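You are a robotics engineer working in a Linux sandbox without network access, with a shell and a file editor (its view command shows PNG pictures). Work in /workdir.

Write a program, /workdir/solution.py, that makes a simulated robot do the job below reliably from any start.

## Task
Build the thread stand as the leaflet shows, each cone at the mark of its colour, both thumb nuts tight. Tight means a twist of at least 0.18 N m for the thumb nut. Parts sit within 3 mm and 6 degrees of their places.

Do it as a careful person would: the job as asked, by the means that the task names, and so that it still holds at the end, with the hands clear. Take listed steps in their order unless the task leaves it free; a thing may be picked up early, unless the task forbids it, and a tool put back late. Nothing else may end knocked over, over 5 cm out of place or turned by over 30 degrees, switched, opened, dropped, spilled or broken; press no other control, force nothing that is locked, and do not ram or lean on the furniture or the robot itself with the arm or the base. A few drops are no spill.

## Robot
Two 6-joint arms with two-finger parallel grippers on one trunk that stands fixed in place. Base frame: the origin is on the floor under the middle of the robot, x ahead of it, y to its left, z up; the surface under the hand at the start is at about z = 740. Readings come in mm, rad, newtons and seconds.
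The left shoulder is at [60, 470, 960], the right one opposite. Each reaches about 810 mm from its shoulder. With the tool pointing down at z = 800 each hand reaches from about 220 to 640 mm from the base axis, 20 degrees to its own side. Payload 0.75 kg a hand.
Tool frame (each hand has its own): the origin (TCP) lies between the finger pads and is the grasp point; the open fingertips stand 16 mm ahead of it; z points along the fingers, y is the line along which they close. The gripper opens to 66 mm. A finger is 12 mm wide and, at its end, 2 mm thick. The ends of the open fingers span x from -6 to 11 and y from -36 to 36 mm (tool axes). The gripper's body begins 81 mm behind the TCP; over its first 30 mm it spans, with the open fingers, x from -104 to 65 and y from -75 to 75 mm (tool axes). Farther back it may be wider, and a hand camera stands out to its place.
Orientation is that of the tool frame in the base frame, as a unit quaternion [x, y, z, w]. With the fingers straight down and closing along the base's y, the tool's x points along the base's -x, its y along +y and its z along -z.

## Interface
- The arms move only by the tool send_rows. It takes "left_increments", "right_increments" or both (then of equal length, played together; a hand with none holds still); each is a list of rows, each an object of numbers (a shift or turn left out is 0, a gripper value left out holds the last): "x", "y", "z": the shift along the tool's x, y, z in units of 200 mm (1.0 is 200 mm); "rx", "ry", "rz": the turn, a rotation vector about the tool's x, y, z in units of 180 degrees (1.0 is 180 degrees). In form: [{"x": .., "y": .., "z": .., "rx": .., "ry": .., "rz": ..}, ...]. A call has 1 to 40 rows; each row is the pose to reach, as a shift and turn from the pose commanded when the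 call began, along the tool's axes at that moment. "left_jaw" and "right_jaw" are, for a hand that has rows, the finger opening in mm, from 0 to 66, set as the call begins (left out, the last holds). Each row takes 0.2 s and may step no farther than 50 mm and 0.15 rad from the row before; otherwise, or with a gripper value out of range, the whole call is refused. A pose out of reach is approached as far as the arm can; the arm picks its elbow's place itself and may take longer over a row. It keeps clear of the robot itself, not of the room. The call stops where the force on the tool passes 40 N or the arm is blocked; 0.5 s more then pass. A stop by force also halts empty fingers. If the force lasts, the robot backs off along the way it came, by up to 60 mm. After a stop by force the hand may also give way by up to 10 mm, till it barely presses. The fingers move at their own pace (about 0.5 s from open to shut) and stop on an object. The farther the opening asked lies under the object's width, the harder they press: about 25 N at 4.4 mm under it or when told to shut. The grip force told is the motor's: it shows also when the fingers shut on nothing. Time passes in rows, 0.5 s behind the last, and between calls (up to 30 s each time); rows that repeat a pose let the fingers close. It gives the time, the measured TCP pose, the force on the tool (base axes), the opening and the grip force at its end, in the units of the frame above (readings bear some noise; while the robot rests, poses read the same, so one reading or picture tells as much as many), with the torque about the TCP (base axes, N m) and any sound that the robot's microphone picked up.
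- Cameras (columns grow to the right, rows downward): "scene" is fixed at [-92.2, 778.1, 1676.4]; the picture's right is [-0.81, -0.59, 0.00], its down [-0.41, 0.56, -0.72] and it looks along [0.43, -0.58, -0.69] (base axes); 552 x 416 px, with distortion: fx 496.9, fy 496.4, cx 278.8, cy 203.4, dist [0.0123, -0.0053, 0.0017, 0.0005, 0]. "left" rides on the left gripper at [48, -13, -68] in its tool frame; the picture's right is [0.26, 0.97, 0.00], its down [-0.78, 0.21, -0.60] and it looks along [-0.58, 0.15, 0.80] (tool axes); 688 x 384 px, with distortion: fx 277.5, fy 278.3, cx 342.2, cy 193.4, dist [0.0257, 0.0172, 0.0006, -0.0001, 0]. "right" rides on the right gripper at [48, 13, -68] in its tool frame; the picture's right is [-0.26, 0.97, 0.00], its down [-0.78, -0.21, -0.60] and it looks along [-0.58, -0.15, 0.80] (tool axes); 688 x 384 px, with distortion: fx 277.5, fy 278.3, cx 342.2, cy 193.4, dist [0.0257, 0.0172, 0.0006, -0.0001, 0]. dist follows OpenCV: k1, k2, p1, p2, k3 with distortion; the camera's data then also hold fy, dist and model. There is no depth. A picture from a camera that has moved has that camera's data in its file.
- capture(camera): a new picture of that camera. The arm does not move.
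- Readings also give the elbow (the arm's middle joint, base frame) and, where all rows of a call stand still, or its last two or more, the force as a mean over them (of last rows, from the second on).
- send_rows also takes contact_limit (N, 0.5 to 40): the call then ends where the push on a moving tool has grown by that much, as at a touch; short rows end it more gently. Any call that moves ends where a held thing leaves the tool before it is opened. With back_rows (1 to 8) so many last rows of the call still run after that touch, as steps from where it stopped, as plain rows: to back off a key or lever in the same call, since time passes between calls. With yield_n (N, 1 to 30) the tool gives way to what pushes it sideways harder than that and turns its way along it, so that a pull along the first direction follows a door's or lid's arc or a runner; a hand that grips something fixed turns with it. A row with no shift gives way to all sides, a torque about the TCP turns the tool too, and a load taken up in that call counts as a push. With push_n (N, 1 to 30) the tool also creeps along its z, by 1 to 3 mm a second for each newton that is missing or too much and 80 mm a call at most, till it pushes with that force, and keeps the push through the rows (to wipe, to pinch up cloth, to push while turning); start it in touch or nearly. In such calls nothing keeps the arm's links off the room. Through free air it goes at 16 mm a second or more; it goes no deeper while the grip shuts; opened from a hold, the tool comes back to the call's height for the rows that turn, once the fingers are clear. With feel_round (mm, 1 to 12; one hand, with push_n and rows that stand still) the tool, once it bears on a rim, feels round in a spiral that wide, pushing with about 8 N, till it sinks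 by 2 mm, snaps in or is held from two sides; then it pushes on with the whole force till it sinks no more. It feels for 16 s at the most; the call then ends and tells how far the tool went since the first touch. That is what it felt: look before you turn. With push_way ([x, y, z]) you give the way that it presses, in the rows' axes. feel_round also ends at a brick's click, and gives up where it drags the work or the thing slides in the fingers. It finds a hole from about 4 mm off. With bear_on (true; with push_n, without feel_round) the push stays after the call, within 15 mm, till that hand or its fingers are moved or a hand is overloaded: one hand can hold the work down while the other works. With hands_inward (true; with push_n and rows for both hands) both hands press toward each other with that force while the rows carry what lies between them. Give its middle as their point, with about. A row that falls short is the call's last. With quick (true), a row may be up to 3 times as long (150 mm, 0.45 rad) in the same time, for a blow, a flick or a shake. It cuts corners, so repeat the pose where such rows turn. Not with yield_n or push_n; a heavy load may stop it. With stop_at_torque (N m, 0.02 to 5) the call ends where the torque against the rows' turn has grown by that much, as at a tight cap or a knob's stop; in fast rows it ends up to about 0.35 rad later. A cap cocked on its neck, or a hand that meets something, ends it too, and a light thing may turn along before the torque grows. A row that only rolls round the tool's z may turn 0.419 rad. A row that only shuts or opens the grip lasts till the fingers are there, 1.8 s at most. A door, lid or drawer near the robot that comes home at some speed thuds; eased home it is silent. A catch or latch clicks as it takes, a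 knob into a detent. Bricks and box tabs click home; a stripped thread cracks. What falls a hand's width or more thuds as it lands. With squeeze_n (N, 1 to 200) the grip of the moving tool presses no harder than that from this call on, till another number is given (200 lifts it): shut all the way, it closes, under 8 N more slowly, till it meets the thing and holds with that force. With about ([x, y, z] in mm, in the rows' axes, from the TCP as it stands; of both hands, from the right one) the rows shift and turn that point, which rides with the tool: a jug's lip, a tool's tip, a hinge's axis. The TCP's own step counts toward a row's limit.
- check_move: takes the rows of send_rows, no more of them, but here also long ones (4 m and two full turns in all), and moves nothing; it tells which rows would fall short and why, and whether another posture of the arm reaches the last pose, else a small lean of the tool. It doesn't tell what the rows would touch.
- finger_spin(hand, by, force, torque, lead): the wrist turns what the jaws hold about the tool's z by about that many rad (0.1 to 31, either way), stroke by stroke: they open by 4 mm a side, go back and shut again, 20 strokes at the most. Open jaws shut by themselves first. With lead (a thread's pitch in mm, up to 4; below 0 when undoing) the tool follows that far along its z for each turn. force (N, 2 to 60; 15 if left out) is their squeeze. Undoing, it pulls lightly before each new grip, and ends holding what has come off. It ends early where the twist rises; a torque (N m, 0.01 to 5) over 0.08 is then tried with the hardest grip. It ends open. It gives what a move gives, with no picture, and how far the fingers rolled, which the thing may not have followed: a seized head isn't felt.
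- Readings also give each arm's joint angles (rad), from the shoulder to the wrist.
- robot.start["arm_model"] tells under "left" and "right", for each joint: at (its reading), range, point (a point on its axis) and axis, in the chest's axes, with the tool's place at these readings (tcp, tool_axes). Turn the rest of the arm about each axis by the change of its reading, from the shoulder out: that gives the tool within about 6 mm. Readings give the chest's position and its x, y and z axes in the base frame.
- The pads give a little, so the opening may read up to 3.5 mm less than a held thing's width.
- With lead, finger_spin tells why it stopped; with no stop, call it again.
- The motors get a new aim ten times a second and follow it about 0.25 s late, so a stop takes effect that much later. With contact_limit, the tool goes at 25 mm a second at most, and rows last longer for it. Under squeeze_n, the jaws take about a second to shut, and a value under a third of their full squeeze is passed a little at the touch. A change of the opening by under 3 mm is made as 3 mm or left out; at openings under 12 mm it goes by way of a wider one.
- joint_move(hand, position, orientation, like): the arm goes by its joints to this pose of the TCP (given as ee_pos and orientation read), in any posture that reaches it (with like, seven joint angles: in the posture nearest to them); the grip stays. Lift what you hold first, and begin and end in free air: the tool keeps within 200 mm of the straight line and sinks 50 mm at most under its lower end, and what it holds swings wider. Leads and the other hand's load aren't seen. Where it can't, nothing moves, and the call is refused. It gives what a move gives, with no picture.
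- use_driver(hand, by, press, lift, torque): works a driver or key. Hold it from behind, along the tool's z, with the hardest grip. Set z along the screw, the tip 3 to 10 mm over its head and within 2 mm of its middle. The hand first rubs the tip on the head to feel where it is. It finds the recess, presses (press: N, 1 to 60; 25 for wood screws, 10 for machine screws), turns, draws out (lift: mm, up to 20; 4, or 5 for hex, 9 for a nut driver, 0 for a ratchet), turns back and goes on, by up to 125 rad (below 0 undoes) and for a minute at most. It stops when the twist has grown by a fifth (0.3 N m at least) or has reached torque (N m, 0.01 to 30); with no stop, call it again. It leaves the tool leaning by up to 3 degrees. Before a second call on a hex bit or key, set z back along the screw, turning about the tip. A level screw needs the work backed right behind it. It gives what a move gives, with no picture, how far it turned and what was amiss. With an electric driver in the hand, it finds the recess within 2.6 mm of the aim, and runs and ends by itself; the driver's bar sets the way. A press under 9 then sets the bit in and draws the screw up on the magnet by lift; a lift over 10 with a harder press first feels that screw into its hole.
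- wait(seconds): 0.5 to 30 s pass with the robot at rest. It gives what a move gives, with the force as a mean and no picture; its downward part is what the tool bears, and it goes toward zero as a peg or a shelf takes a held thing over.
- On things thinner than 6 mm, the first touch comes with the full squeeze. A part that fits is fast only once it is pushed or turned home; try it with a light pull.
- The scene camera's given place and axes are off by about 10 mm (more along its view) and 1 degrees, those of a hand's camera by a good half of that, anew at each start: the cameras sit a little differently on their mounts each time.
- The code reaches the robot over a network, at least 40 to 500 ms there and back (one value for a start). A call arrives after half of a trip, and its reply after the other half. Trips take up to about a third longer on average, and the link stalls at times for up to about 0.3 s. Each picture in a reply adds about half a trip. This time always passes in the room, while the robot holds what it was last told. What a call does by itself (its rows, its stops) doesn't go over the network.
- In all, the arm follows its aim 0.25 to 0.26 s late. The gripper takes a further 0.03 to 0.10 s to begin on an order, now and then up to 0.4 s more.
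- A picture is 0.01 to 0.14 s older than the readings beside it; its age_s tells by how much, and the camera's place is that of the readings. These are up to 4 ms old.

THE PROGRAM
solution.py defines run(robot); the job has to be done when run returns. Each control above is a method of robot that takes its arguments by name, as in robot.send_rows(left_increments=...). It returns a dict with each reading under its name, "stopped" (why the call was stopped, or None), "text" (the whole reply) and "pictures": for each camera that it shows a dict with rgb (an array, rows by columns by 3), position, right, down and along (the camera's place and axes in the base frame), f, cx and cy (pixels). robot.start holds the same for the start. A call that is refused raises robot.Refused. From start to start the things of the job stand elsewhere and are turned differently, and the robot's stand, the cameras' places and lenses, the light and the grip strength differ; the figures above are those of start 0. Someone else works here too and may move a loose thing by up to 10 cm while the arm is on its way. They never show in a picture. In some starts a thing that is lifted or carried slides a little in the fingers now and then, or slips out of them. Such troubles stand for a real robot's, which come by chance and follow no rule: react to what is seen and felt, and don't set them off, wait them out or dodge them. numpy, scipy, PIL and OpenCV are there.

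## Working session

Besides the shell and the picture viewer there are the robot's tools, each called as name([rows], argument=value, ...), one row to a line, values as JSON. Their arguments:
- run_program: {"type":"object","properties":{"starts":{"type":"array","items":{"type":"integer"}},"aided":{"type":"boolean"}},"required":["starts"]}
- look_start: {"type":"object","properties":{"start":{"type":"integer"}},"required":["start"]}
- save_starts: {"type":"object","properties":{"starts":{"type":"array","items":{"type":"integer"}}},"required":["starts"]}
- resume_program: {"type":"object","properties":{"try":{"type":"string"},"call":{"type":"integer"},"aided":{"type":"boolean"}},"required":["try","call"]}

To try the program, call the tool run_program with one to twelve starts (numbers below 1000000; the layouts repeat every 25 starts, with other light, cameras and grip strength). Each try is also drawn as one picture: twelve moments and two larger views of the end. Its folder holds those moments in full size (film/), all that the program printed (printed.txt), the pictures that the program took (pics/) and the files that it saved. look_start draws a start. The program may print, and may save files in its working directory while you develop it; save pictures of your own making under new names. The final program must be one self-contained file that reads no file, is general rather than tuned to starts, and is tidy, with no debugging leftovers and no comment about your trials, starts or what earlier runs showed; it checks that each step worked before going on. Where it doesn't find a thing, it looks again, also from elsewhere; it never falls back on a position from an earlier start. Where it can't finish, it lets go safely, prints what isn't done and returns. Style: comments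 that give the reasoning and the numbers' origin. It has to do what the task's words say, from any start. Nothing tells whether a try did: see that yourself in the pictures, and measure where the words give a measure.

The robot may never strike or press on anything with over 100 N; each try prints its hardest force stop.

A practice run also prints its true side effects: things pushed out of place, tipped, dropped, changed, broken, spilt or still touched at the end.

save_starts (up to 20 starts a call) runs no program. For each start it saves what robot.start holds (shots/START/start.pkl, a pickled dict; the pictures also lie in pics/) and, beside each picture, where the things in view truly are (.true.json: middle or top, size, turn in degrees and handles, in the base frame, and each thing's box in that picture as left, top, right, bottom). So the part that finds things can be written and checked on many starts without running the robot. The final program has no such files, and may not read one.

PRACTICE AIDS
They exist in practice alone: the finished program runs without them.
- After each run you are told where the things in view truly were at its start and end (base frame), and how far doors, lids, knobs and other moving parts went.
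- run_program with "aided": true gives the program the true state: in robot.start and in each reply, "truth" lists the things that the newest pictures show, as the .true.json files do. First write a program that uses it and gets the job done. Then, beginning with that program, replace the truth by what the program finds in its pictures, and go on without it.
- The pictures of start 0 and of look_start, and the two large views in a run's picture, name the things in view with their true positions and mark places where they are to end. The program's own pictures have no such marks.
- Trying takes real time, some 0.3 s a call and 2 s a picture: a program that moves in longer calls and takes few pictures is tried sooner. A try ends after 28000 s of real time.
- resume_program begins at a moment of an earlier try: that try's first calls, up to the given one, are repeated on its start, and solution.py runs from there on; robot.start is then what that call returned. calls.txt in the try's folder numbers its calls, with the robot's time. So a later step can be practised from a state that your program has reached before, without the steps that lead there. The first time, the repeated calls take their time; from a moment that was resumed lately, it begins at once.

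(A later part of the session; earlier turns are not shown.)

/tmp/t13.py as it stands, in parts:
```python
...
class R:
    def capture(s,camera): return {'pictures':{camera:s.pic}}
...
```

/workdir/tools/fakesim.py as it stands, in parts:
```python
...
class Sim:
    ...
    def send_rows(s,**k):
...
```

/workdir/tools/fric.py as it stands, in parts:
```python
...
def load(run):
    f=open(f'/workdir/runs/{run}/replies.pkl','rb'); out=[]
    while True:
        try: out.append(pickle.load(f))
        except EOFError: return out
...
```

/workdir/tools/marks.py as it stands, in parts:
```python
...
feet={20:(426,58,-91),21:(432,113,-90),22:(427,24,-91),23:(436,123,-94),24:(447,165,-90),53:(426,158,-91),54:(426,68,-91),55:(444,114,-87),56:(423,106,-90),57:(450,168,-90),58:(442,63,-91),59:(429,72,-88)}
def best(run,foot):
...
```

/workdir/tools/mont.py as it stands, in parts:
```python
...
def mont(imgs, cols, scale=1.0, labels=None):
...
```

View /workdir/v/m1.png

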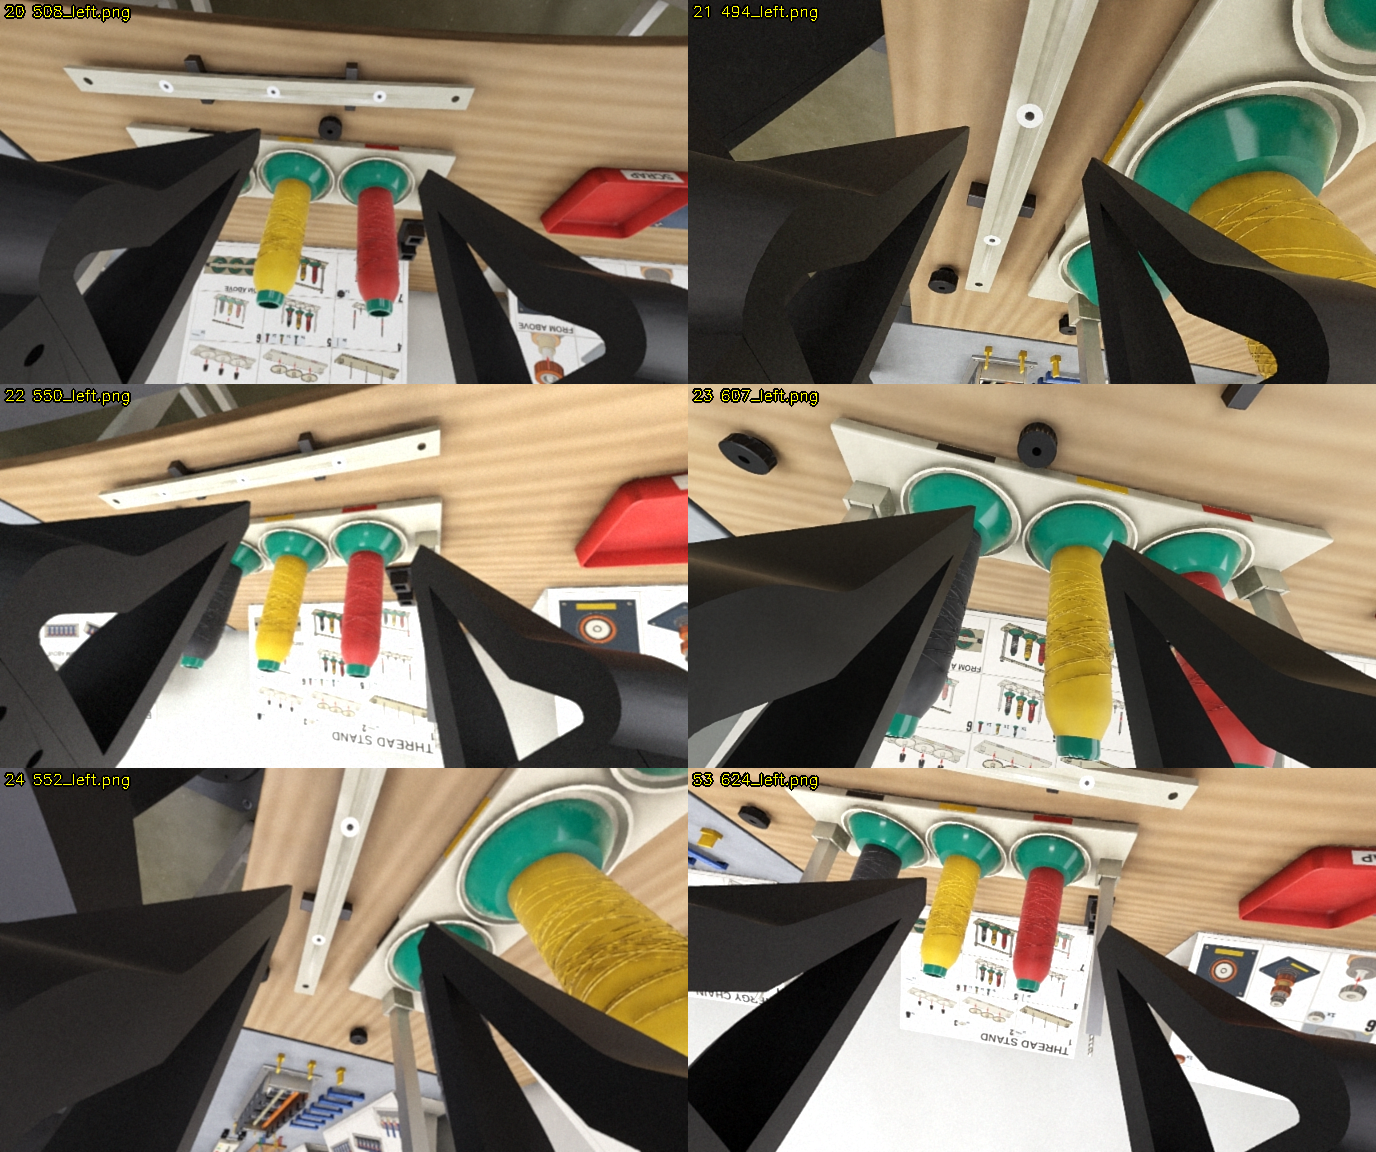

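View /workdir/v/m2.png

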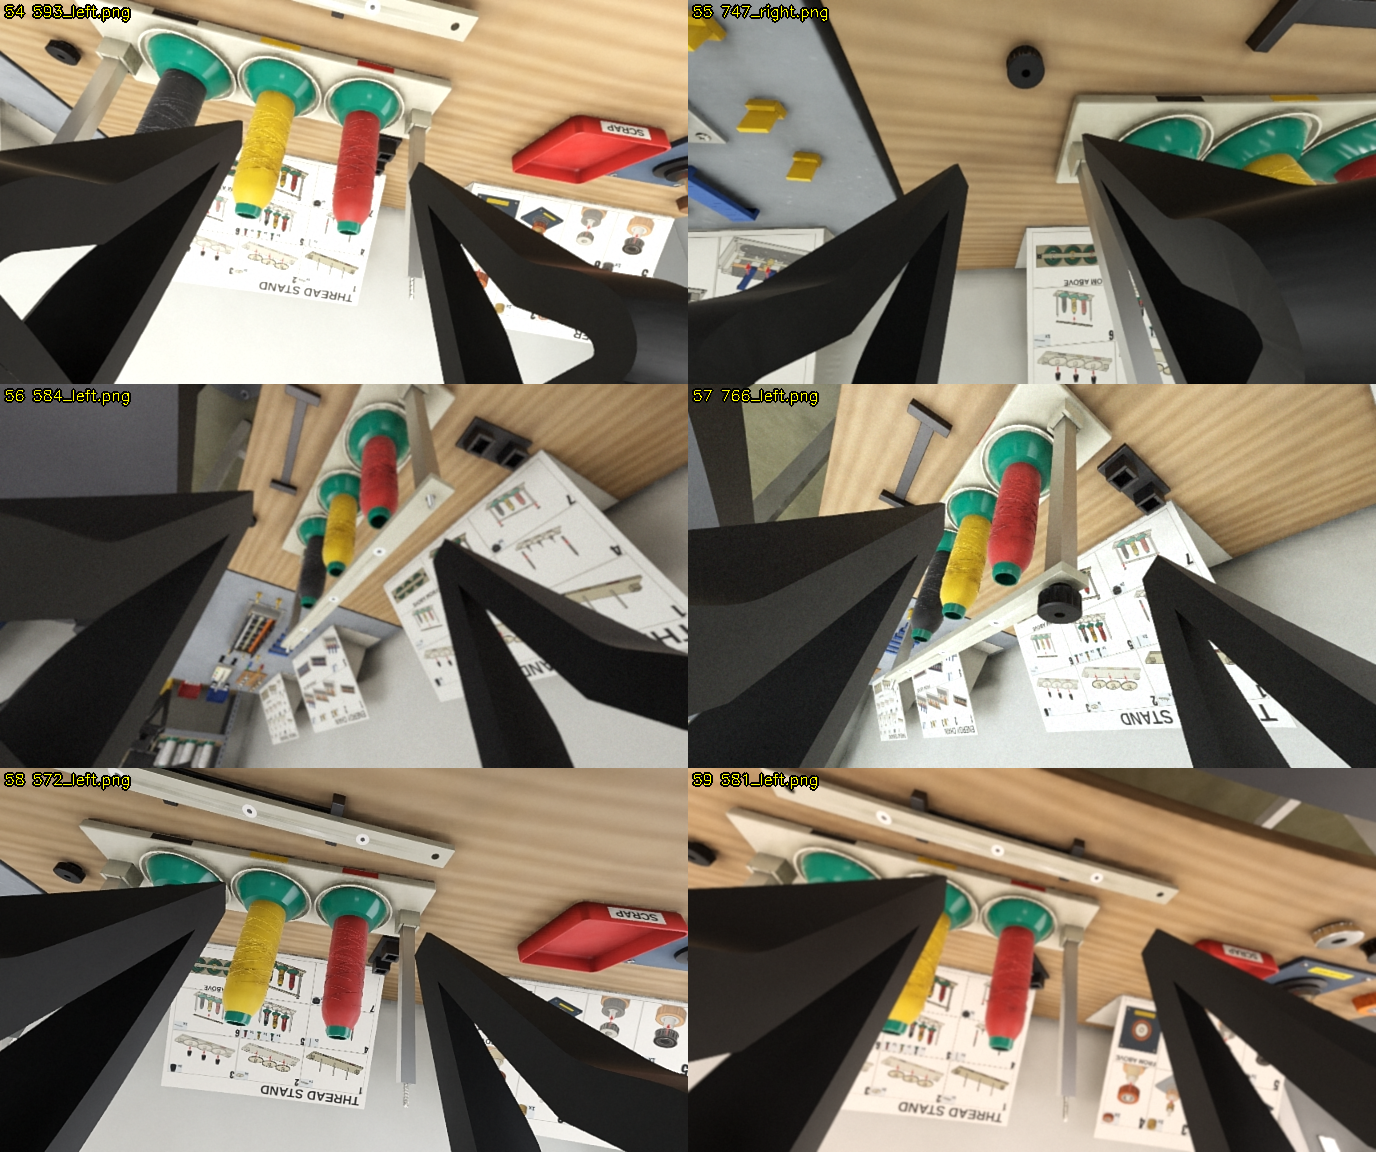

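```bash
cd /workdir; cat > /tmp/m3.py <<'P'
import sys; sys.path.insert(0,'/workdir/tools')
from marks import *
ims=[];lab=[]
for s in (21,24,55,56,57):
    for _,f in best(f'026_start{s}',feet[s])[1:5]: ims.append(cv2.imread(f)); lab.append(f'{s} '+os.path.basename(f))
cv2.imwrite('/workdir/v/m3.png',mont(ims,4,.62,lab))
P
python /tmp/m3.py; for s in 20 22 56 58 53; do echo $s; grep -n -v "send_rows$\|capture$" runs/026_start$s/calls.txt | head -12 | cut -c1-200; done; tail -60 runs/026_start20/calls.txt | awk '{printf "%s:%s:%s ",$1,$2,substr($4,1,4)}'
```

```text
20
1:1 0.9 s joint_move
3:3 5.2 s joint_move
22
1:1 0.8 s joint_move
3:3 5.3 s joint_move
410:410 788.5 s joint_move
56
1:1 0.9 s joint_move
3:3 5.9 s joint_move
58
1:1 0.8 s joint_move
3:3 5.0 s joint_move
489:489 891.8 s joint_move
53
1:1 1.0 s joint_move
3:3 6.6 s joint_move
810:1581.4:send 811:1582.9:send 812:1584.5:send 813:1586.0:send 814:1587.6:send 815:1589.3:send 816:1590.7:send 817:1596.6:send 818:1600.3:send 819:1600.6:capt 820:1602.2:send 821:1603.5:send 822:1605.1:send 823:1606.7:send 824:1608.2:send 825:1609.7:send 826:1611.3:send 827:1612.8:send 828:1614.4:send 829:1615.9:send 830:1617.5:send 831:1619.1:send 832:1620.4:send 833:1626.4:send 834:1630.1:send 835:1630.3:capt 836:1631.9:send 837:1633.3:send 838:1634.8:send 839:1636.4:send 840:1637.9:send 841:1639.5:send 842:1641.0:send 843:1642.6:send 844:1644.1:send 845:1645.7:send 846:1647.2:send 847:1648.8:send 848:1650.1:send 849:1656.1:send 850:1659.8:send 851:1660.1:capt 852:1661.6:send 853:1663.0:send 854:1664.5:send 855:1666.1:send 856:1667.6:send 857:1669.2:send 858:1670.7:send 859:1672.3:send 860:1673.2:send 861:1674.2:send 862:1675.1:send 863:1676.1:send 864:1677.4:send 865:1679.5:send 866:1683.2:send 867:1684.6:send 868:1684.8:capt 869:1689.7:send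 
```

View /workdir/v/m3.png

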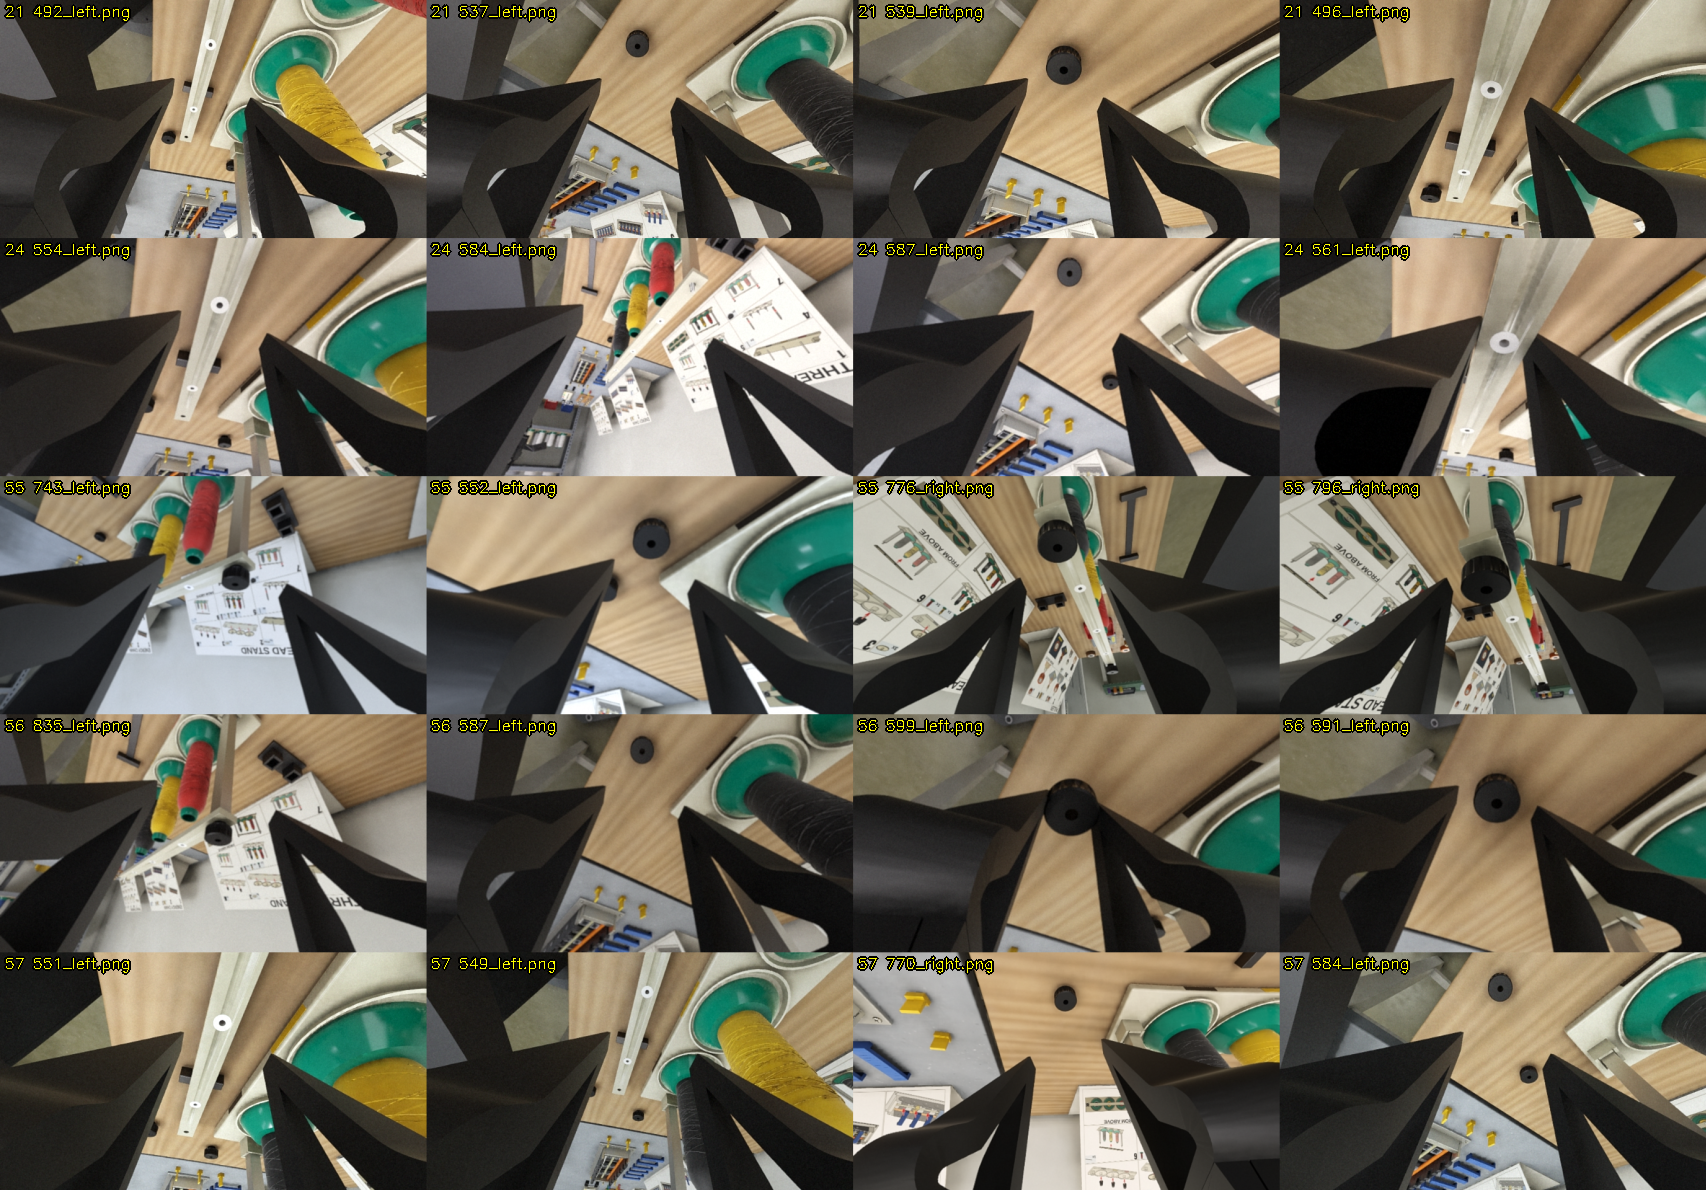

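```bash
cd /workdir; cat > solution.py <<'P'
import numpy as np
def run(robot):
    def show(tag,r): print(tag,'T',r['right_wrist_torque'],'F',r['right_wrist_force'],'gap',r['right_finger_gap'],'grip',r['right_gripper_force'],'q6',r['right_joint angles'][-1],'z',r['right_ee_pos'][2])
    def nut():
        r=robot.capture(camera='scene'); print('   ',[(t['centre'],t['yaw'],t['tilt'],t['foot_top_z']) for t in r.get('truth') or [] if t['name']=='thumb nut' and t['centre'][1]<0])
    show('at end of tightening',robot.start); print(robot.start['right_orientation']); nut()
    for k in range(10):
        show(f'on {k}',robot.send_rows(right_increments=[{'rz':0.11/np.pi}]))
        if k%3==0: nut()
    show('open',robot.send_rows(right_increments=[{},{}],right_jaw=44)); nut()
    robot.send_rows(right_increments=[{'rz':-0.11*k/np.pi} for k in range(1,11)])
    for k in range(5): show(f'free {k}',robot.send_rows(right_increments=[{'rz':0.11/np.pi}]))
P
```

```text
(no output)
```

resume_program(try="026_start20", call=863, aided=true)

```text
start 20: the program ran to its end; ended at 1697 s after 23 calls; force stops 0; side effects: none; picture: runs/027_start20/film.png
truly, at the start (base frame, mm): thread stand foot middle [426.0, 58.0, 797.0], turned -91.0 degrees; square post middle [550.0, 253.0, 866.0], turned -90.0 degrees; square post middle [610.0, 253.0, 866.0], turned -90.0 degrees; cone dish middle [320.0, -268.0, 750.0], turned -135.0 degrees; cone holder middle [566.0, 172.0, 757.0], turned -152.0 degrees; binding thread cone middle [605.0, 356.0, 824.0], turned -57.0 degrees; cone dish middle [476.0, -238.0, 750.0], turned -85.0 degrees; cone holder middle [596.0, -69.0, 757.0], turned -11.0 degrees; binding thread cone middle [286.0, 364.0, 824.0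], turned 38.0 degrees; cone dish middle [629.0, -224.0, 750.0], turned -91.0 degrees; binding thread cone middle [446.0, 353.0, 824.0], turned 16.0 degrees; thread guide bar middle [296.0, 44.0, 758.0], turned -88.0 degrees; thumb nut middle [577.0, -118.0, 749.0], turned -15.0 degrees; toothed pulley middle [320.0, 645.0, 750.0], turned -90.0 degrees; spacer sleeve middle [320.0, 725.0, 752.0], turned -90.0 degrees; chain divider middle [370.0, -390.0, 755.0], turned -85.0 degrees
truly, at the end (base frame, mm): thread stand foot middle [426.0, 58.0, 797.0], turned -91.0 degrees; square post middle [422.0, -129.0, 875.0], turned -94.0 degrees; square post middle [431.0, 245.0, 875.0], turned -94.0 degrees; cone dish middle [423.0, -53.0, 766.0], turned -3.0 degrees; cone holder middle [426.0, 58.0, 794.0], turned 160.0 degrees; binding thread cone middle [429.0, 168.0, 843.0], turned -29.0 degrees; cone dish middle [428.0, 169.0, 766.0], turned -71.0 degrees; binding thread cone middle [425.0, 58.0, 843.0], turned 21.0 degrees; cone dish middle [425.0, 58.0, 766.0], turned -48.0 degrees; binding thread cone middle [424.0, -54.0, 843.0], turned 0.0 degrees; thread guide bar middle [427.0, 58.0, 975.0], turned -91.0 degrees; thumb nut middle [422.0, -130.0, 988.0], turned -43.0 degrees; knurled nut middle [320.0, 565.0, 750.0], turned -90.0 degrees; toothed pulley middle [320.0, 645.0, 750.0], turned -90.0 degrees; bar rest middle [296.0, 44.0, 747.0], turned -88.0 degrees; spacer sleeve middle [320.0, 725.0, 752.0], turned -90.0 degrees
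at end of tightening T [0.04, -0.11, 0.36] F [-1.5, -2.5, -0.1] gap 26.2 grip 28.5 q6 0.874 z 1006.1
[0.073, 0.996, 0.034, -0.026]
    [([419.0, -130.0, 989.0], -36.0, 0, [979.0, 998.0])]
on 0 T [0.07, -0.01, 0.39] F [-0.4, 0.0, -0.7] gap 26.2 grip 28.3 q6 0.977 z 1006.4
    [([419.0, -129.0, 989.0], -40.0, 0, [979.0, 998.0])]
on 1 T [0.04, -0.09, 0.3] F [-1.8, -0.5, -1.8] gap 26.2 grip 27.8 q6 1.098 z 1006.7
on 2 T [0.07, -0.07, 0.19] F [-1.1, -1.1, -1.5] gap 26.2 grip 28.4 q6 1.218 z 1007.1
on 3 T [0.08, -0.08, 0.36] F [-0.8, 0.5, -0.5] gap 26.2 grip 27.9 q6 1.316 z 1007.5
    [([420.0, -129.0, 989.0], -41.0, 0, [979.0, 999.0])]
on 4 T [0.05, -0.05, 0.4] F [-1.0, 0.7, -1.1] gap 26.2 grip 28.3 q6 1.424 z 1007.6
on 5 T [-0.09, 0.02, 0.2] F [0.1, 3.2, 0.9] gap 25.9 grip 28.3 q6 1.545 z 1007.8
on 6 T [0.03, 0.05, 0.28] F [0.4, 2.8, -1.1] gap 25.7 grip 27.8 q6 1.649 z 1008.1
    [([419.0, -129.0, 989.0], -42.0, 0, [979.0, 999.0])]
on 7 T [0.09, 0.05, 0.2] F [1.4, 4.7, -2.3] gap 25.2 grip 28.2 q6 1.765 z 1007.9
on 8 T [0.05, 0.13, 0.21] F [0.9, 7.2, -0.1] gap 24.5 grip 27.8 q6 1.874 z 1008.2
on 9 T [0.06, 0.07, 0.27] F [1.1, 7.9, -0.6] gap 23.8 grip 27.7 q6 1.981 z 1008.1
    [([418.0, -130.0, 989.0], -43.0, 1, [979.0, 999.0])]
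open T [0.04, 0.0, 0.02] F [-1.1, -0.6, -1.5] gap 43.7 grip 0.1 q6 2.004 z 1008.6
    [([422.0, -130.0, 988.0], -43.0, 0, [979.0, 998.0])]
free 0 T [0.06, 0.02, 0.0] F [0.7, 0.7, -0.2] gap 43.7 grip 0.0 q6 1.009 z 1009.2
free 1 T [0.0, 0.03, 0.01] F [0.6, 0.6, -0.2] gap 43.7 grip 0.1 q6 1.117 z 1009.1
free 2 T [0.07, 0.01, 0.02] F [1.1, 0.9, 0.3] gap 43.7 grip 0.0 q6 1.229 z 1009.3
free 3 T [-0.05, 0.02, 0.02] F [1.6, 0.9, -0.1] gap 43.7 grip 0.1 q6 1.337 z 1009.4
free 4 T [0.03, 0.04, -0.01] F [1.3, 1.0, -0.4] gap 43.7 grip 0.1 q6 1.447 z 1009.7
```

```bash
cd /workdir; cp old/solution_026.py solution.py
```

```text
(no output)
```

```bash
cd /workdir; cat > tools/around.py <<'P'
# around.py out run call before after : the pictures of a try around a call
import sys,glob,os,cv2
sys.path.insert(0,'/workdir/tools'); from mont import mont
def pics(run):
    calls=[l.split() for l in open(f'/workdir/runs/{run}/calls.txt')]
    fs=[p for p in sorted(glob.glob(f'/workdir/runs/{run}/pics/*.png'),key=lambda p:int(os.path.basename(p).split('_')[0])) if not os.path.basename(p).startswith('000')]
    caps=[(int(c[0]),float(c[1])) for c in calls if c[3]=='capture']; assert len(caps)==len(fs),(len(caps),len(fs))
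    return [(n,t,f) for (n,t),f in zip(caps,fs)]
if __name__=='__main__':
    ims=[];lab=[]
    a=sys.argv[2:]
    for run,call,b,f in zip(*[iter(a)]*4):
        P=pics(run); k=sum(n<int(call) for n,_,_ in P)
        for n,t,p in P[k-int(b):k+int(f)]: ims.append(cv2.imread(p)); lab.append(f'{run[9:]} #{n} {t:.0f}s {p.split("_")[-1][0]}')
    cv2.imwrite(sys.argv[1],mont(ims,4,.6,lab))
P
python tools/around.py v/a.png 026_start22 410 4 8 026_start58 489 4 8; sed -n 400,416p runs/026_start22/calls.txt | tr '\n' ';'; echo; sed -n 480,495p runs/026_start58/calls.txt | tr '\n' ';'; cmp solution.py old/solution_026.py && echo same
```

```text
400 775.4 s send_rows;401 775.5 s capture;402 777.6 s send_rows;403 777.8 s capture;404 779.7 s send_rows;405 781.1 s send_rows;406 782.4 s send_rows;407 784.0 s send_rows;408 784.2 s capture;409 787.6 s send_rows;410 788.5 s joint_move;411 790.0 s send_rows;412 793.5 s send_rows;413 793.6 s capture;414 799.5 s send_rows;415 799.7 s capture;416 809.0 s send_rows;
480 880.7 s capture;481 882.4 s send_rows;482 882.5 s capture;483 884.0 s send_rows;484 885.1 s send_rows;485 886.3 s send_rows;486 887.9 s send_rows;487 888.0 s capture;488 890.8 s send_rows;489 891.8 s joint_move;490 893.1 s send_rows;491 896.1 s send_rows;492 896.2 s capture;493 901.3 s send_rows;494 901.4 s capture;495 908.2 s send_rows;same
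```

View /workdir/v/a.png

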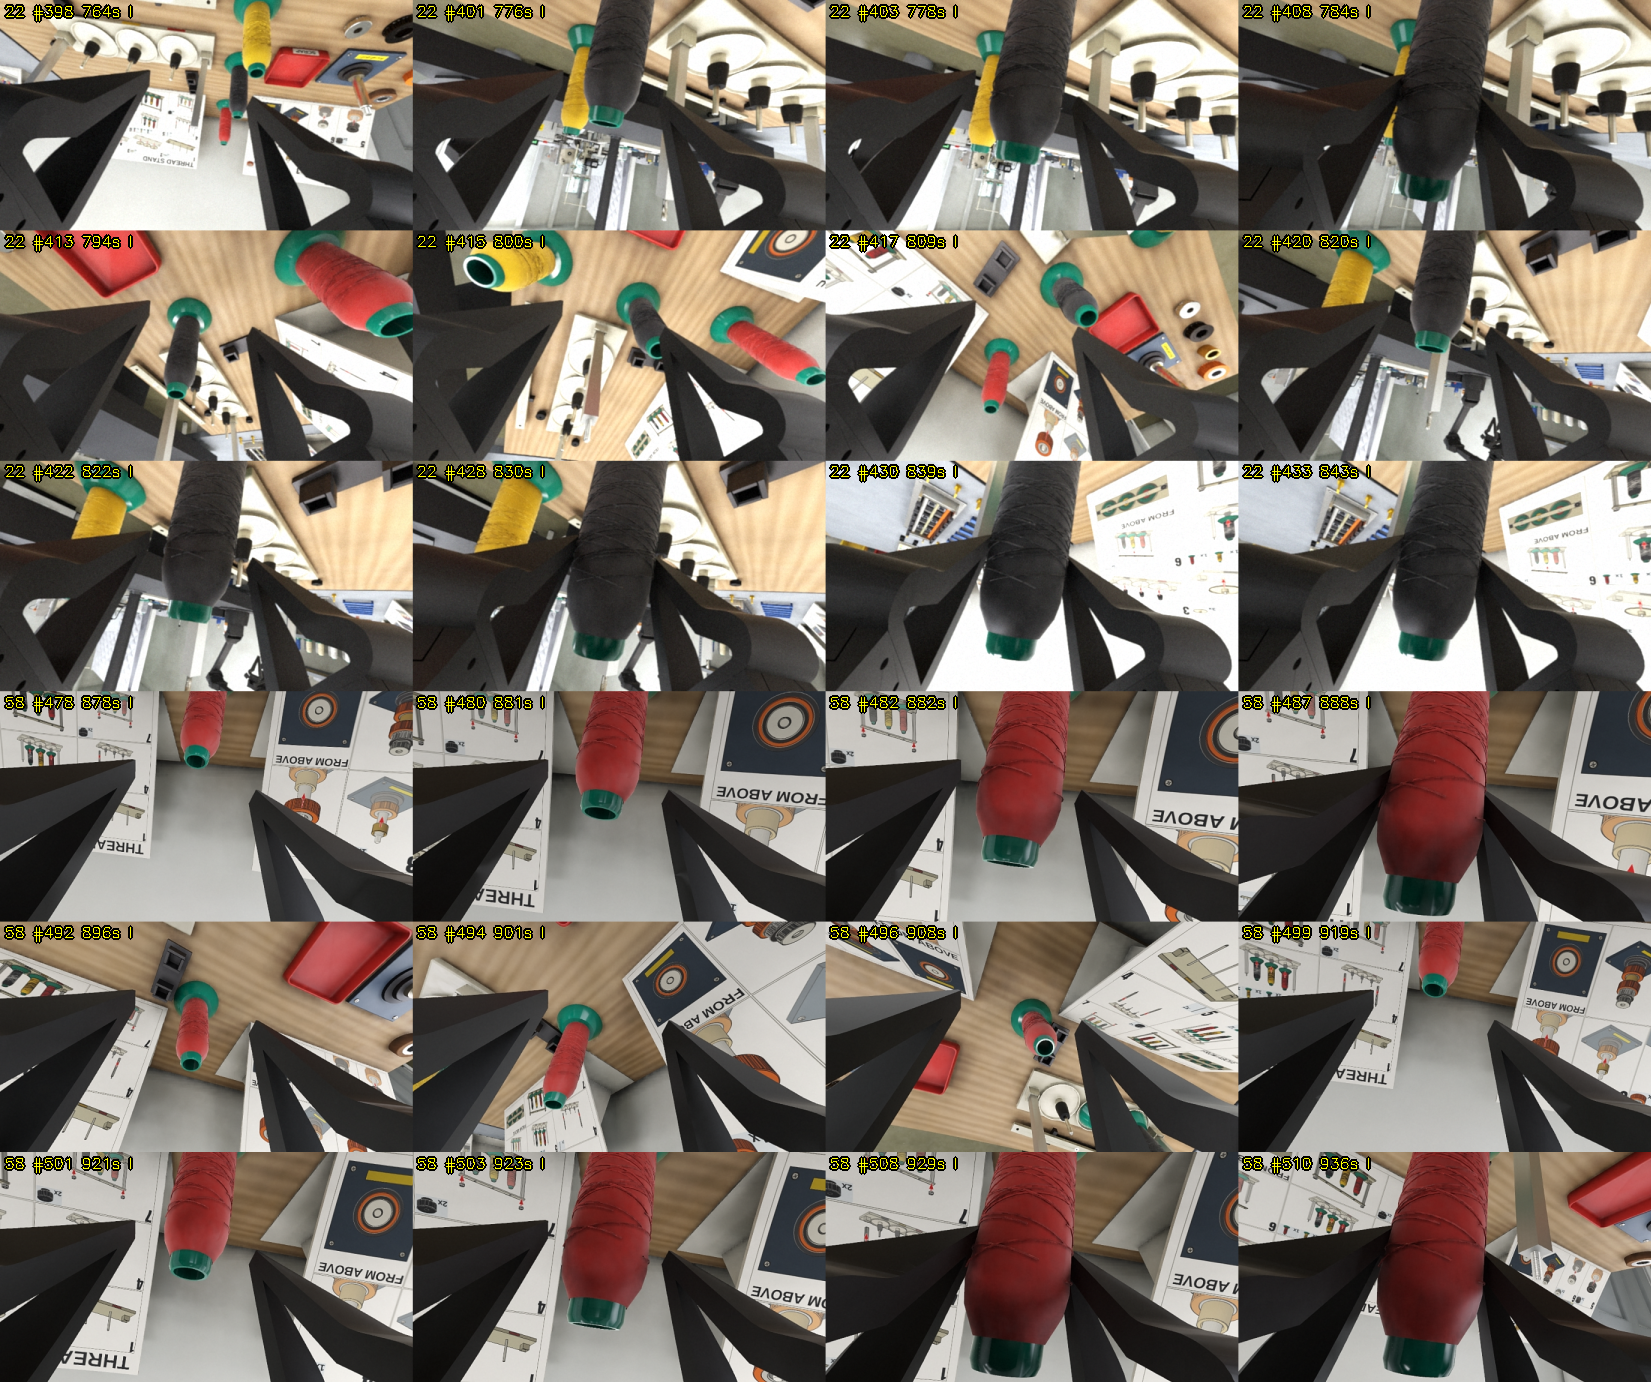

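```bash
cd /workdir; cat > /tmp/r56.py <<'P'
import sys,json; sys.path.insert(0,'/workdir/tools')
from around import *
P=[p for p in pics('026_start56') if 'right' in p[2]]
print([(n,round(t),[round(v) for v in json.load(open(f[:-3]+'json'))['position']]) for n,t,f in P])
P=P[4:40]
cv2.imwrite('/workdir/v/a.png',mont([cv2.imread(f) for _,_,f in P],6,.42,[f'#{n} {t:.0f}s' for n,t,_ in P]))
P
python /tmp/r56.py
```

```text
[(14, 28, [346, -136, 1094]), (16, 32, [220, -37, 1147]), (18, 35, [339, -218, 1107]), (20, 38, [221, -263, 1128]), (24, 74, [509, -246, 927]), (26, 77, [557, -251, 847]), (28, 79, [576, -251, 815]), (33, 86, [583, -247, 824]), (35, 94, [377, 40, 939]), (40, 101, [378, 39, 936]), (42, 104, [379, 41, 940]), (53, 119, [377, 39, 916]), (55, 122, [380, 40, 932]), (59, 128, [377, 40, 914]), (61, 131, [378, 41, 932]), (72, 146, [376, 39, 907]), (78, 156, [378, 41, 818]), (81, 161, [367, 17, 866]), (87, 192, [414, -57, 926]), (89, 195, [392, -98, 848]), (91, 197, [382, -115, 815]), (96, 204, [375, -122, 825]), (99, 214, [364, -55, 937]), (110, 229, [364, -56, 909]), (116, 239, [365, -55, 816]), (119, 244, [345, -75, 864]), (122, 250, [264, -106, 869]), (125, 267, [328, -167, 929]), (127, 270, [373, -170, 847]), (129, 272, [391, -169, 818]), (135, 280, [399, -170, 824]), (137, 287, [381, -98, 824]), (140, 290, [378, -97, 801]), (143, 295, [388, -70, 849]), (220, 438, [462, -162, 871]), (223, 444, [443, -102, 911]), (225, 447, [479, -64, 836]), (227, 450, [496, -50, 808]), (232, 457, [502, -43, 816]), (234, 461, [374, 36, 930]), (243, 474, [376, 35, 903]), (248, 483, [377, 36, 831]), (251, 488, [362, 11, 875]), (295, 596, [467, -125, 971]), (297, 599, [477, -113, 881]), (299, 601, [485, -111, 845]), (304, 608, [487, -109, 848]), (306, 615, [238, -95, 845]), (309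, 619, [238, -94, 825]), (312, 624, [231, -101, 879]), (314, 646, [468, -151, 925]), (316, 649, [510, -129, 850]), (318, 652, [525, -120, 818]), (323, 659, [532, -117, 826]), (325, 664, [403, -142, 822]), (328, 667, [403, -140, 799]), (331, 672, [374, -138, 847]), (350, 714, [215, -163, 1006]), (356, 723, [215, -163, 1006]), (360, 728, [215, -162, 1006]), (367, 747, [454, -439, 1067]), (383, 786, [337, 43, 914]), (392, 799, [336, 45, 913]), (396, 804, [336, 46, 913]), (433, 892, [136, 65, 1006]), (781, 1510, [422, -215, 966]), (783, 1512, [432, -204, 878]), (785, 1515, [436, -198, 842]), (790, 1522, [441, -192, 850]), (792, 1528, [375, -118, 1102]), (802, 1542, [374, -119, 1077]), (804, 1545, [375, -119, 1085]), (815, 1560, [380, -118, 1077]), (817, 1563, [381, -117, 1086]), (824, 1573, [376, -118, 1068]), (826, 1575, [375, -119, 1068]), (829, 1581, [368, -128, 1123]), (832, 1587, [464, -143, 1105]), (834, 1590, [466, -144, 1071]), (849, 1616, [464, -143, 1066]), (864, 1642, [463, -142, 1068]), (878, 1667, [463, -141, 1066]), (892, 1692, [464, -142, 1065]), (905, 1717, [463, -143, 1063]), (918, 1741, [462, -143, 1065]), (933, 1767, [465, -143, 1064]), (947, 1792, [463, -144, 1064]), (961, 1817, [463, -143, 1063]), (974, 1840, [463, -144, 1061]), (987, 1864, [463, -143, 1062]), (1001, 1889, [463, -143, 1062]), (1018, 1914, [289, -127, 1082])]
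```

View /workdir/v/a.png

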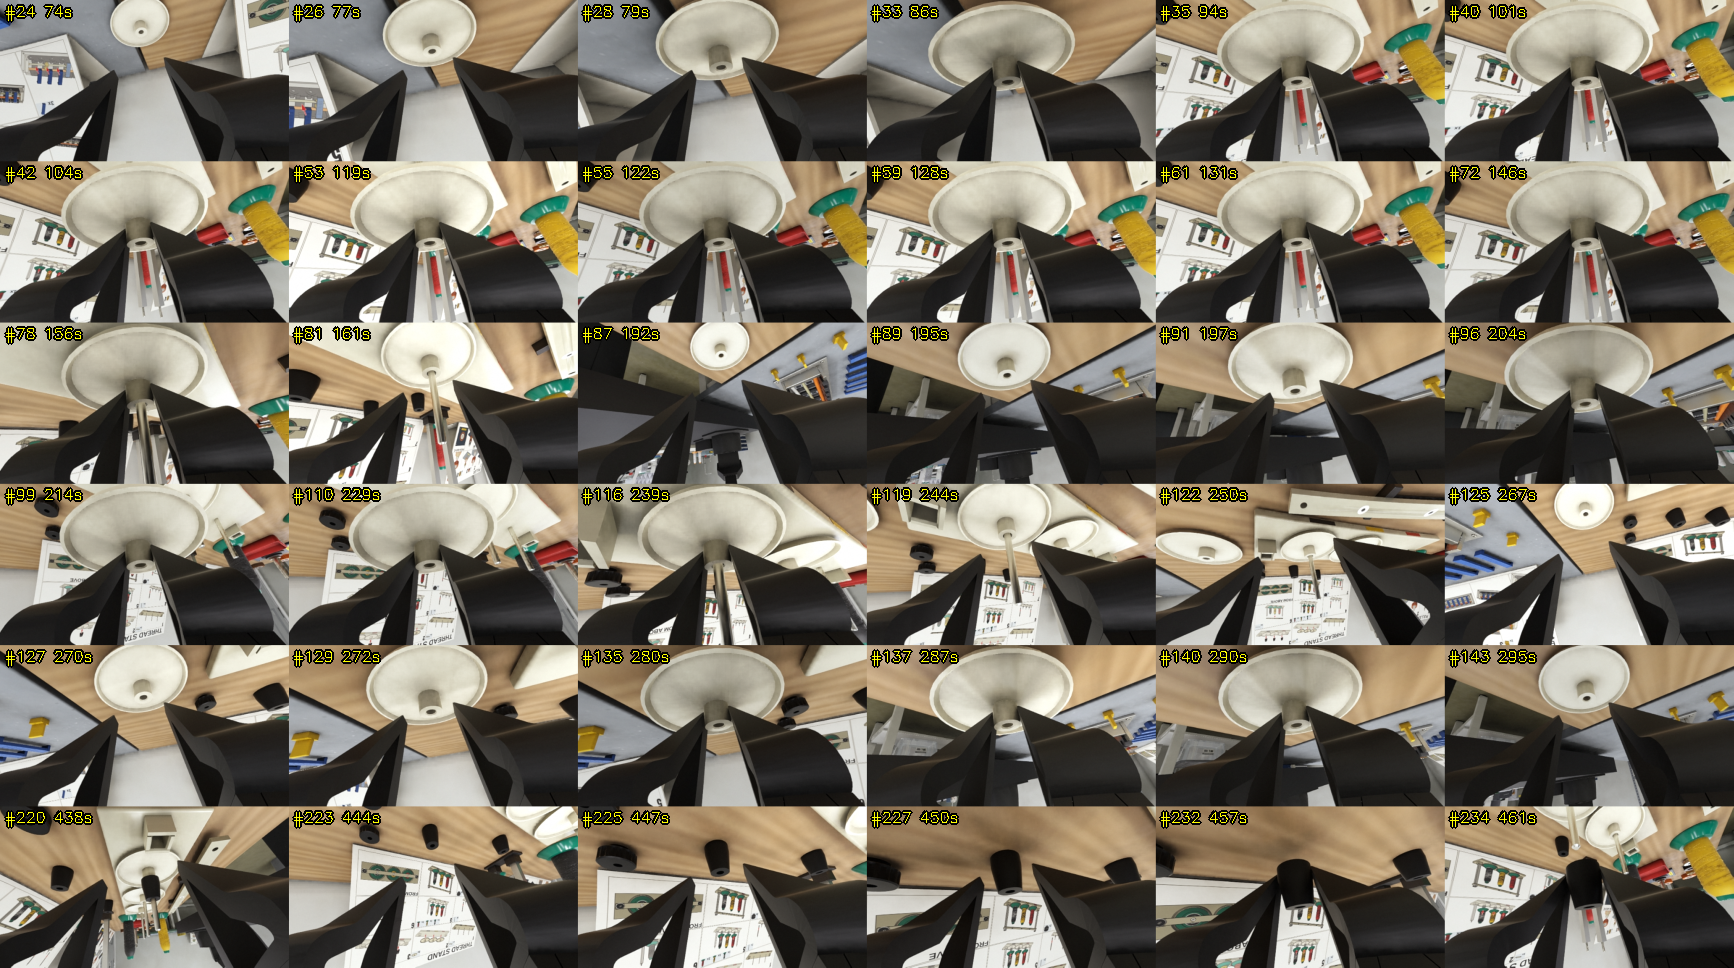

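```bash
cd /workdir; python tools/around.py v/a.png 026_start56 367 2 2 026_start56 433 2 6; sed -n 361,370p runs/026_start56/calls.txt | tr '\n' ';'; echo; sed -n 424,445p runs/026_start56/calls.txt | tr '\n' ';'; python - <<'P'
import sys,json; sys.path.insert(0,'/workdir/tools')
from around import *
for n,t,f in pics('026_start56'):
    if 425<n<450: c=json.load(open(f[:-3]+'json')); print(n,t,f[-9:],c['position'],c['along'],c['down'])
P
ls runs/026_start56/film
```

```text
361 729.7 s capture;362 731.8 s send_rows;363 734.2 s send_rows;364 734.5 s capture;365 741.2 s send_rows;366 746.5 s send_rows;367 746.8 s capture;368 753.6 s send_rows;369 758.3 s send_rows;370 758.6 s capture;
424 868.8 s send_rows;425 870.5 s send_rows;426 871.9 s send_rows;427 872.1 s capture;428 874.5 s send_rows;429 877.0 s send_rows;430 877.2 s capture;431 884.9 s send_rows;432 891.7 s send_rows;433 892.0 s capture;434 898.6 s send_rows;435 902.6 s send_rows;436 902.9 s capture;437 906.2 s send_rows;438 906.5 s capture;439 908.6 s send_rows;440 908.9 s capture;441 910.8 s send_rows;442 912.2 s send_rows;443 914.1 s send_rows;444 916.1 s send_rows;445 916.4 s capture;427 872.1 _left.png [366.2, 31.1, 936.4] [0.6993, -0.4713, -0.5376] [0.5237, -0.1743, 0.8339]
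430 877.2 _left.png [350.8, 43.7, 988.6] [0.698, -0.4729, -0.5378] [0.5227, -0.1768, 0.8339]
433 892.0 right.png [136.2, 64.8, 1005.5] [0.8695, -0.2796, -0.4072] [0.3425, -0.2529, 0.9049]
436 902.9 _left.png [192.2, 422.8, 1052.9] [0.8223, 0.1489, -0.5492] [0.5095, 0.2372, 0.8271]
438 906.5 _left.png [222.3, 424.9, 969.1] [0.8209, 0.1549, -0.5497] [0.5078, 0.2426, 0.8266]
440 908.9 _left.png [236.4, 423.9, 934.5] [0.8235, 0.1616, -0.5438] [0.5017, 0.2404, 0.831]
445 916.4 _left.png [241.7, 423.2, 941.1] [0.8237, 0.1629, -0.5432] [0.4993, 0.2458, 0.8308]
447 924.6 _left.png [365.5, 143.1, 1053.6] [0.6913, -0.4704, -0.5485] [0.532, -0.1823, 0.8268]
00_0s.png
01_77s.png
02_119s.png
03_197s.png
04_312s.png
05_436s.png
06_690s.png
07_903s.png
08_1112s.png
09_1373s.png
10_1608s.png
11_1918s.png
```

View /workdir/v/a.png

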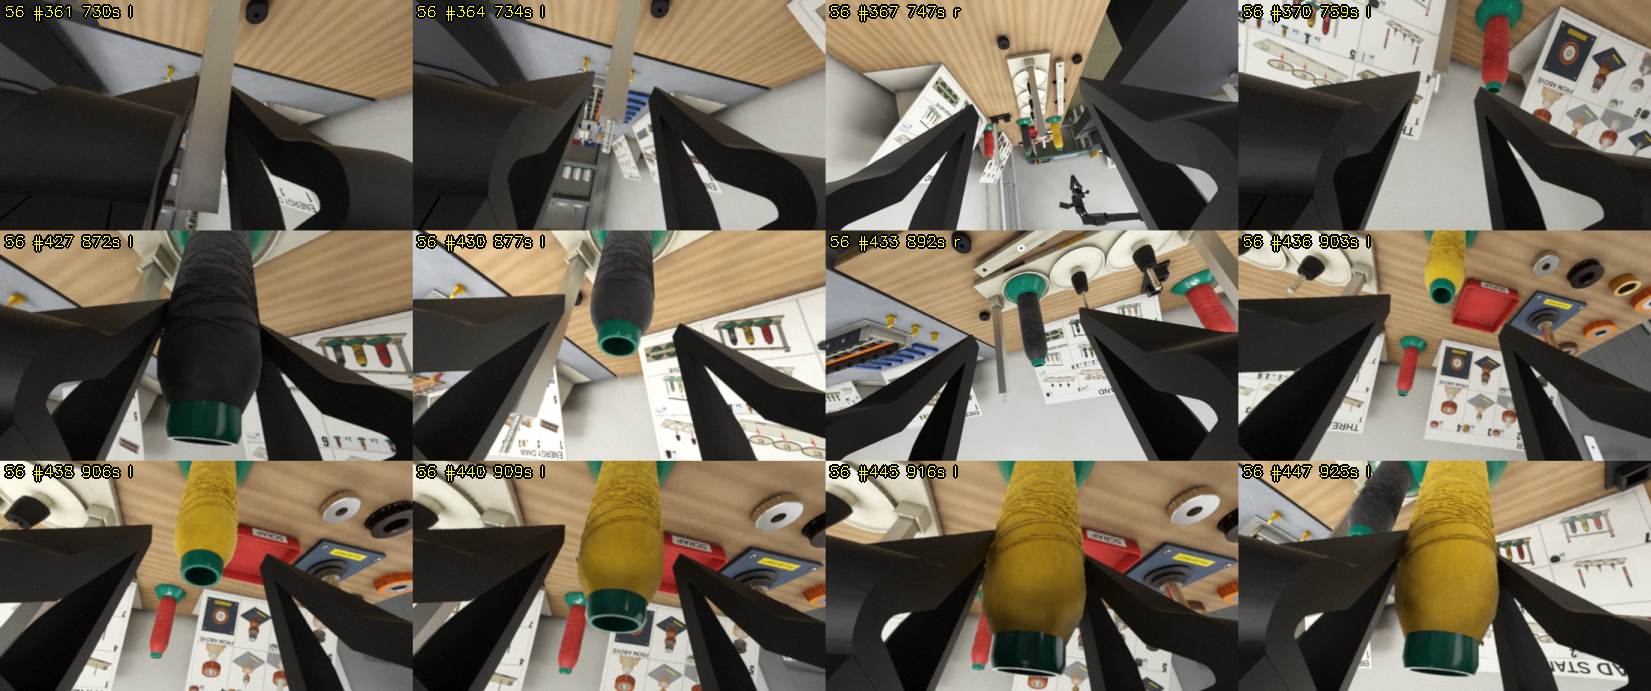

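```bash
cd /workdir; sed -n 33,44p runs/026_start56/calls.txt | tr '\n' ';'; cat > solution.py <<'P'
def run(robot):
    r=robot.start
    print('pos',r['right_ee_pos'],'F',r['right_wrist_force'],'q',r['right_joint angles'])
    r=robot.send_rows(right_increments=[{}]); print('pos',r['right_ee_pos'],'F',r['right_wrist_force'])
    print([(t['name'],t['centre'],t['tilt'],t['foot_top_z']) for t in robot.capture(camera='right')['truth'] if t['name'] in ('cone dish','thread stand foot')])
P
```

```text
33 86.0 s capture;34 93.3 s send_rows;35 93.6 s capture;36 96.7 s send_rows;37 97.9 s send_rows;38 99.1 s send_rows;39 100.3 s send_rows;40 100.6 s capture;41 103.8 s send_rows;42 104.1 s capture;43 107.1 s send_rows;44 108.3 s send_rows;
```

resume_program(try="026_start56", call=37, aided=true)

```text
start 56: the program ran to its end; ended at 99 s after 2 calls; force stops 0; side effects: creel dish2 is still touched; picture: runs/028_start56/film.png
truly, at the start (base frame, mm): thread stand foot middle [423.0, 106.0, 797.0], turned -90.0 degrees; square post middle [548.0, 285.0, 866.0], turned -83.0 degrees; square post middle [608.0, 293.0, 866.0], turned -83.0 degrees; cone dish middle [327.0, -178.0, 750.0], turned -101.0 degrees; cone holder middle [523.0, 175.0, 757.0], turned -22.0 degrees; binding thread cone middle [672.0, 408.0, 824.0], turned -58.0 degrees; cone dish middle [475.0, -174.0, 750.0], turned -90.0 degrees; cone holder middle [565.0, 12.0, 757.0], turned -95.0 degrees; binding thread cone middle [309.0, 437.0, 824.0], turned -17.0 degrees; cone dish middle [659.0, -254.0, 750.0], turned -103.0 degrees; cone holder middle [605.0, 111.0, 757.0], turned -99.0 degrees; binding thread cone middle [473.0, 401.0, 824.0], turned 118.0 degrees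; thread guide bar middle [310.0, 135.0, 758.0], turned -82.0 degrees; thumb nut middle [540.0, -88.0, 749.0], turned -161.0 degrees; thumb nut middle [604.0, -81.0, 749.0], turned -35.0 degrees; bar rest middle [310.0, 135.0, 747.0], turned -82.0 degrees
truly, at the end (base frame, mm): thread stand foot middle [423.0, 106.0, 797.0], turned -90.0 degrees; square post middle [548.0, 285.0, 866.0], turned -83.0 degrees; square post middle [608.0, 293.0, 866.0], turned -83.0 degrees; cone dish middle [327.0, -178.0, 750.0], turned -101.0 degrees; cone holder middle [523.0, 175.0, 757.0], turned -22.0 degrees; binding thread cone middle [672.0, 408.0, 824.0], turned -58.0 degrees; cone dish middle [475.0, -174.0, 750.0], turned -90.0 degrees; cone holder middle [565.0, 12.0, 757.0], turned -95.0 degrees; binding thread cone middle [309.0, 437.0, 824.0], turned -17.0 degrees; cone dish middle [423.0, 104.0, 871.0], turned -42.0 degrees; cone holder middle [605.0, 111.0, 757.0], turned -99.0 degrees; binding thread cone middle [473.0, 401.0, 824.0], turned 118.0 degrees; thread guide bar middle [310.0, 135.0, 758.0], turned -82.0 degrees; bar rest middle [310.0, 135.0, 747.0], turned -82.0 degrees; post holder middle [578.0, 289.0, 756.0], turned 7.0 degrees; thread stand leaflet middle [742.0, 106.0, 873.0], turned -90.0 degrees
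pos [424.9, 98.1, 885.0] F [1.1, 0.5, -2.1] q [0.974, 0.941, 0.0, 0.733, 0.11, 0.951, -0.096]
pos [425.2, 98.2, 886.1] F [0.6, 0.5, -1.6]
[('thread stand foot', [423.0, 106.0, 797.0], 0, [740.0, 855.0]), ('cone dish', [327.0, -178.0, 750.0], 0, [740.0, 761.0]), ('cone dish', [475.0, -174.0, 750.0], 0, [740.0, 761.0]), ('cone dish', [423.0, 104.0, 870.0], 0, [860.0, 881.0])]
```

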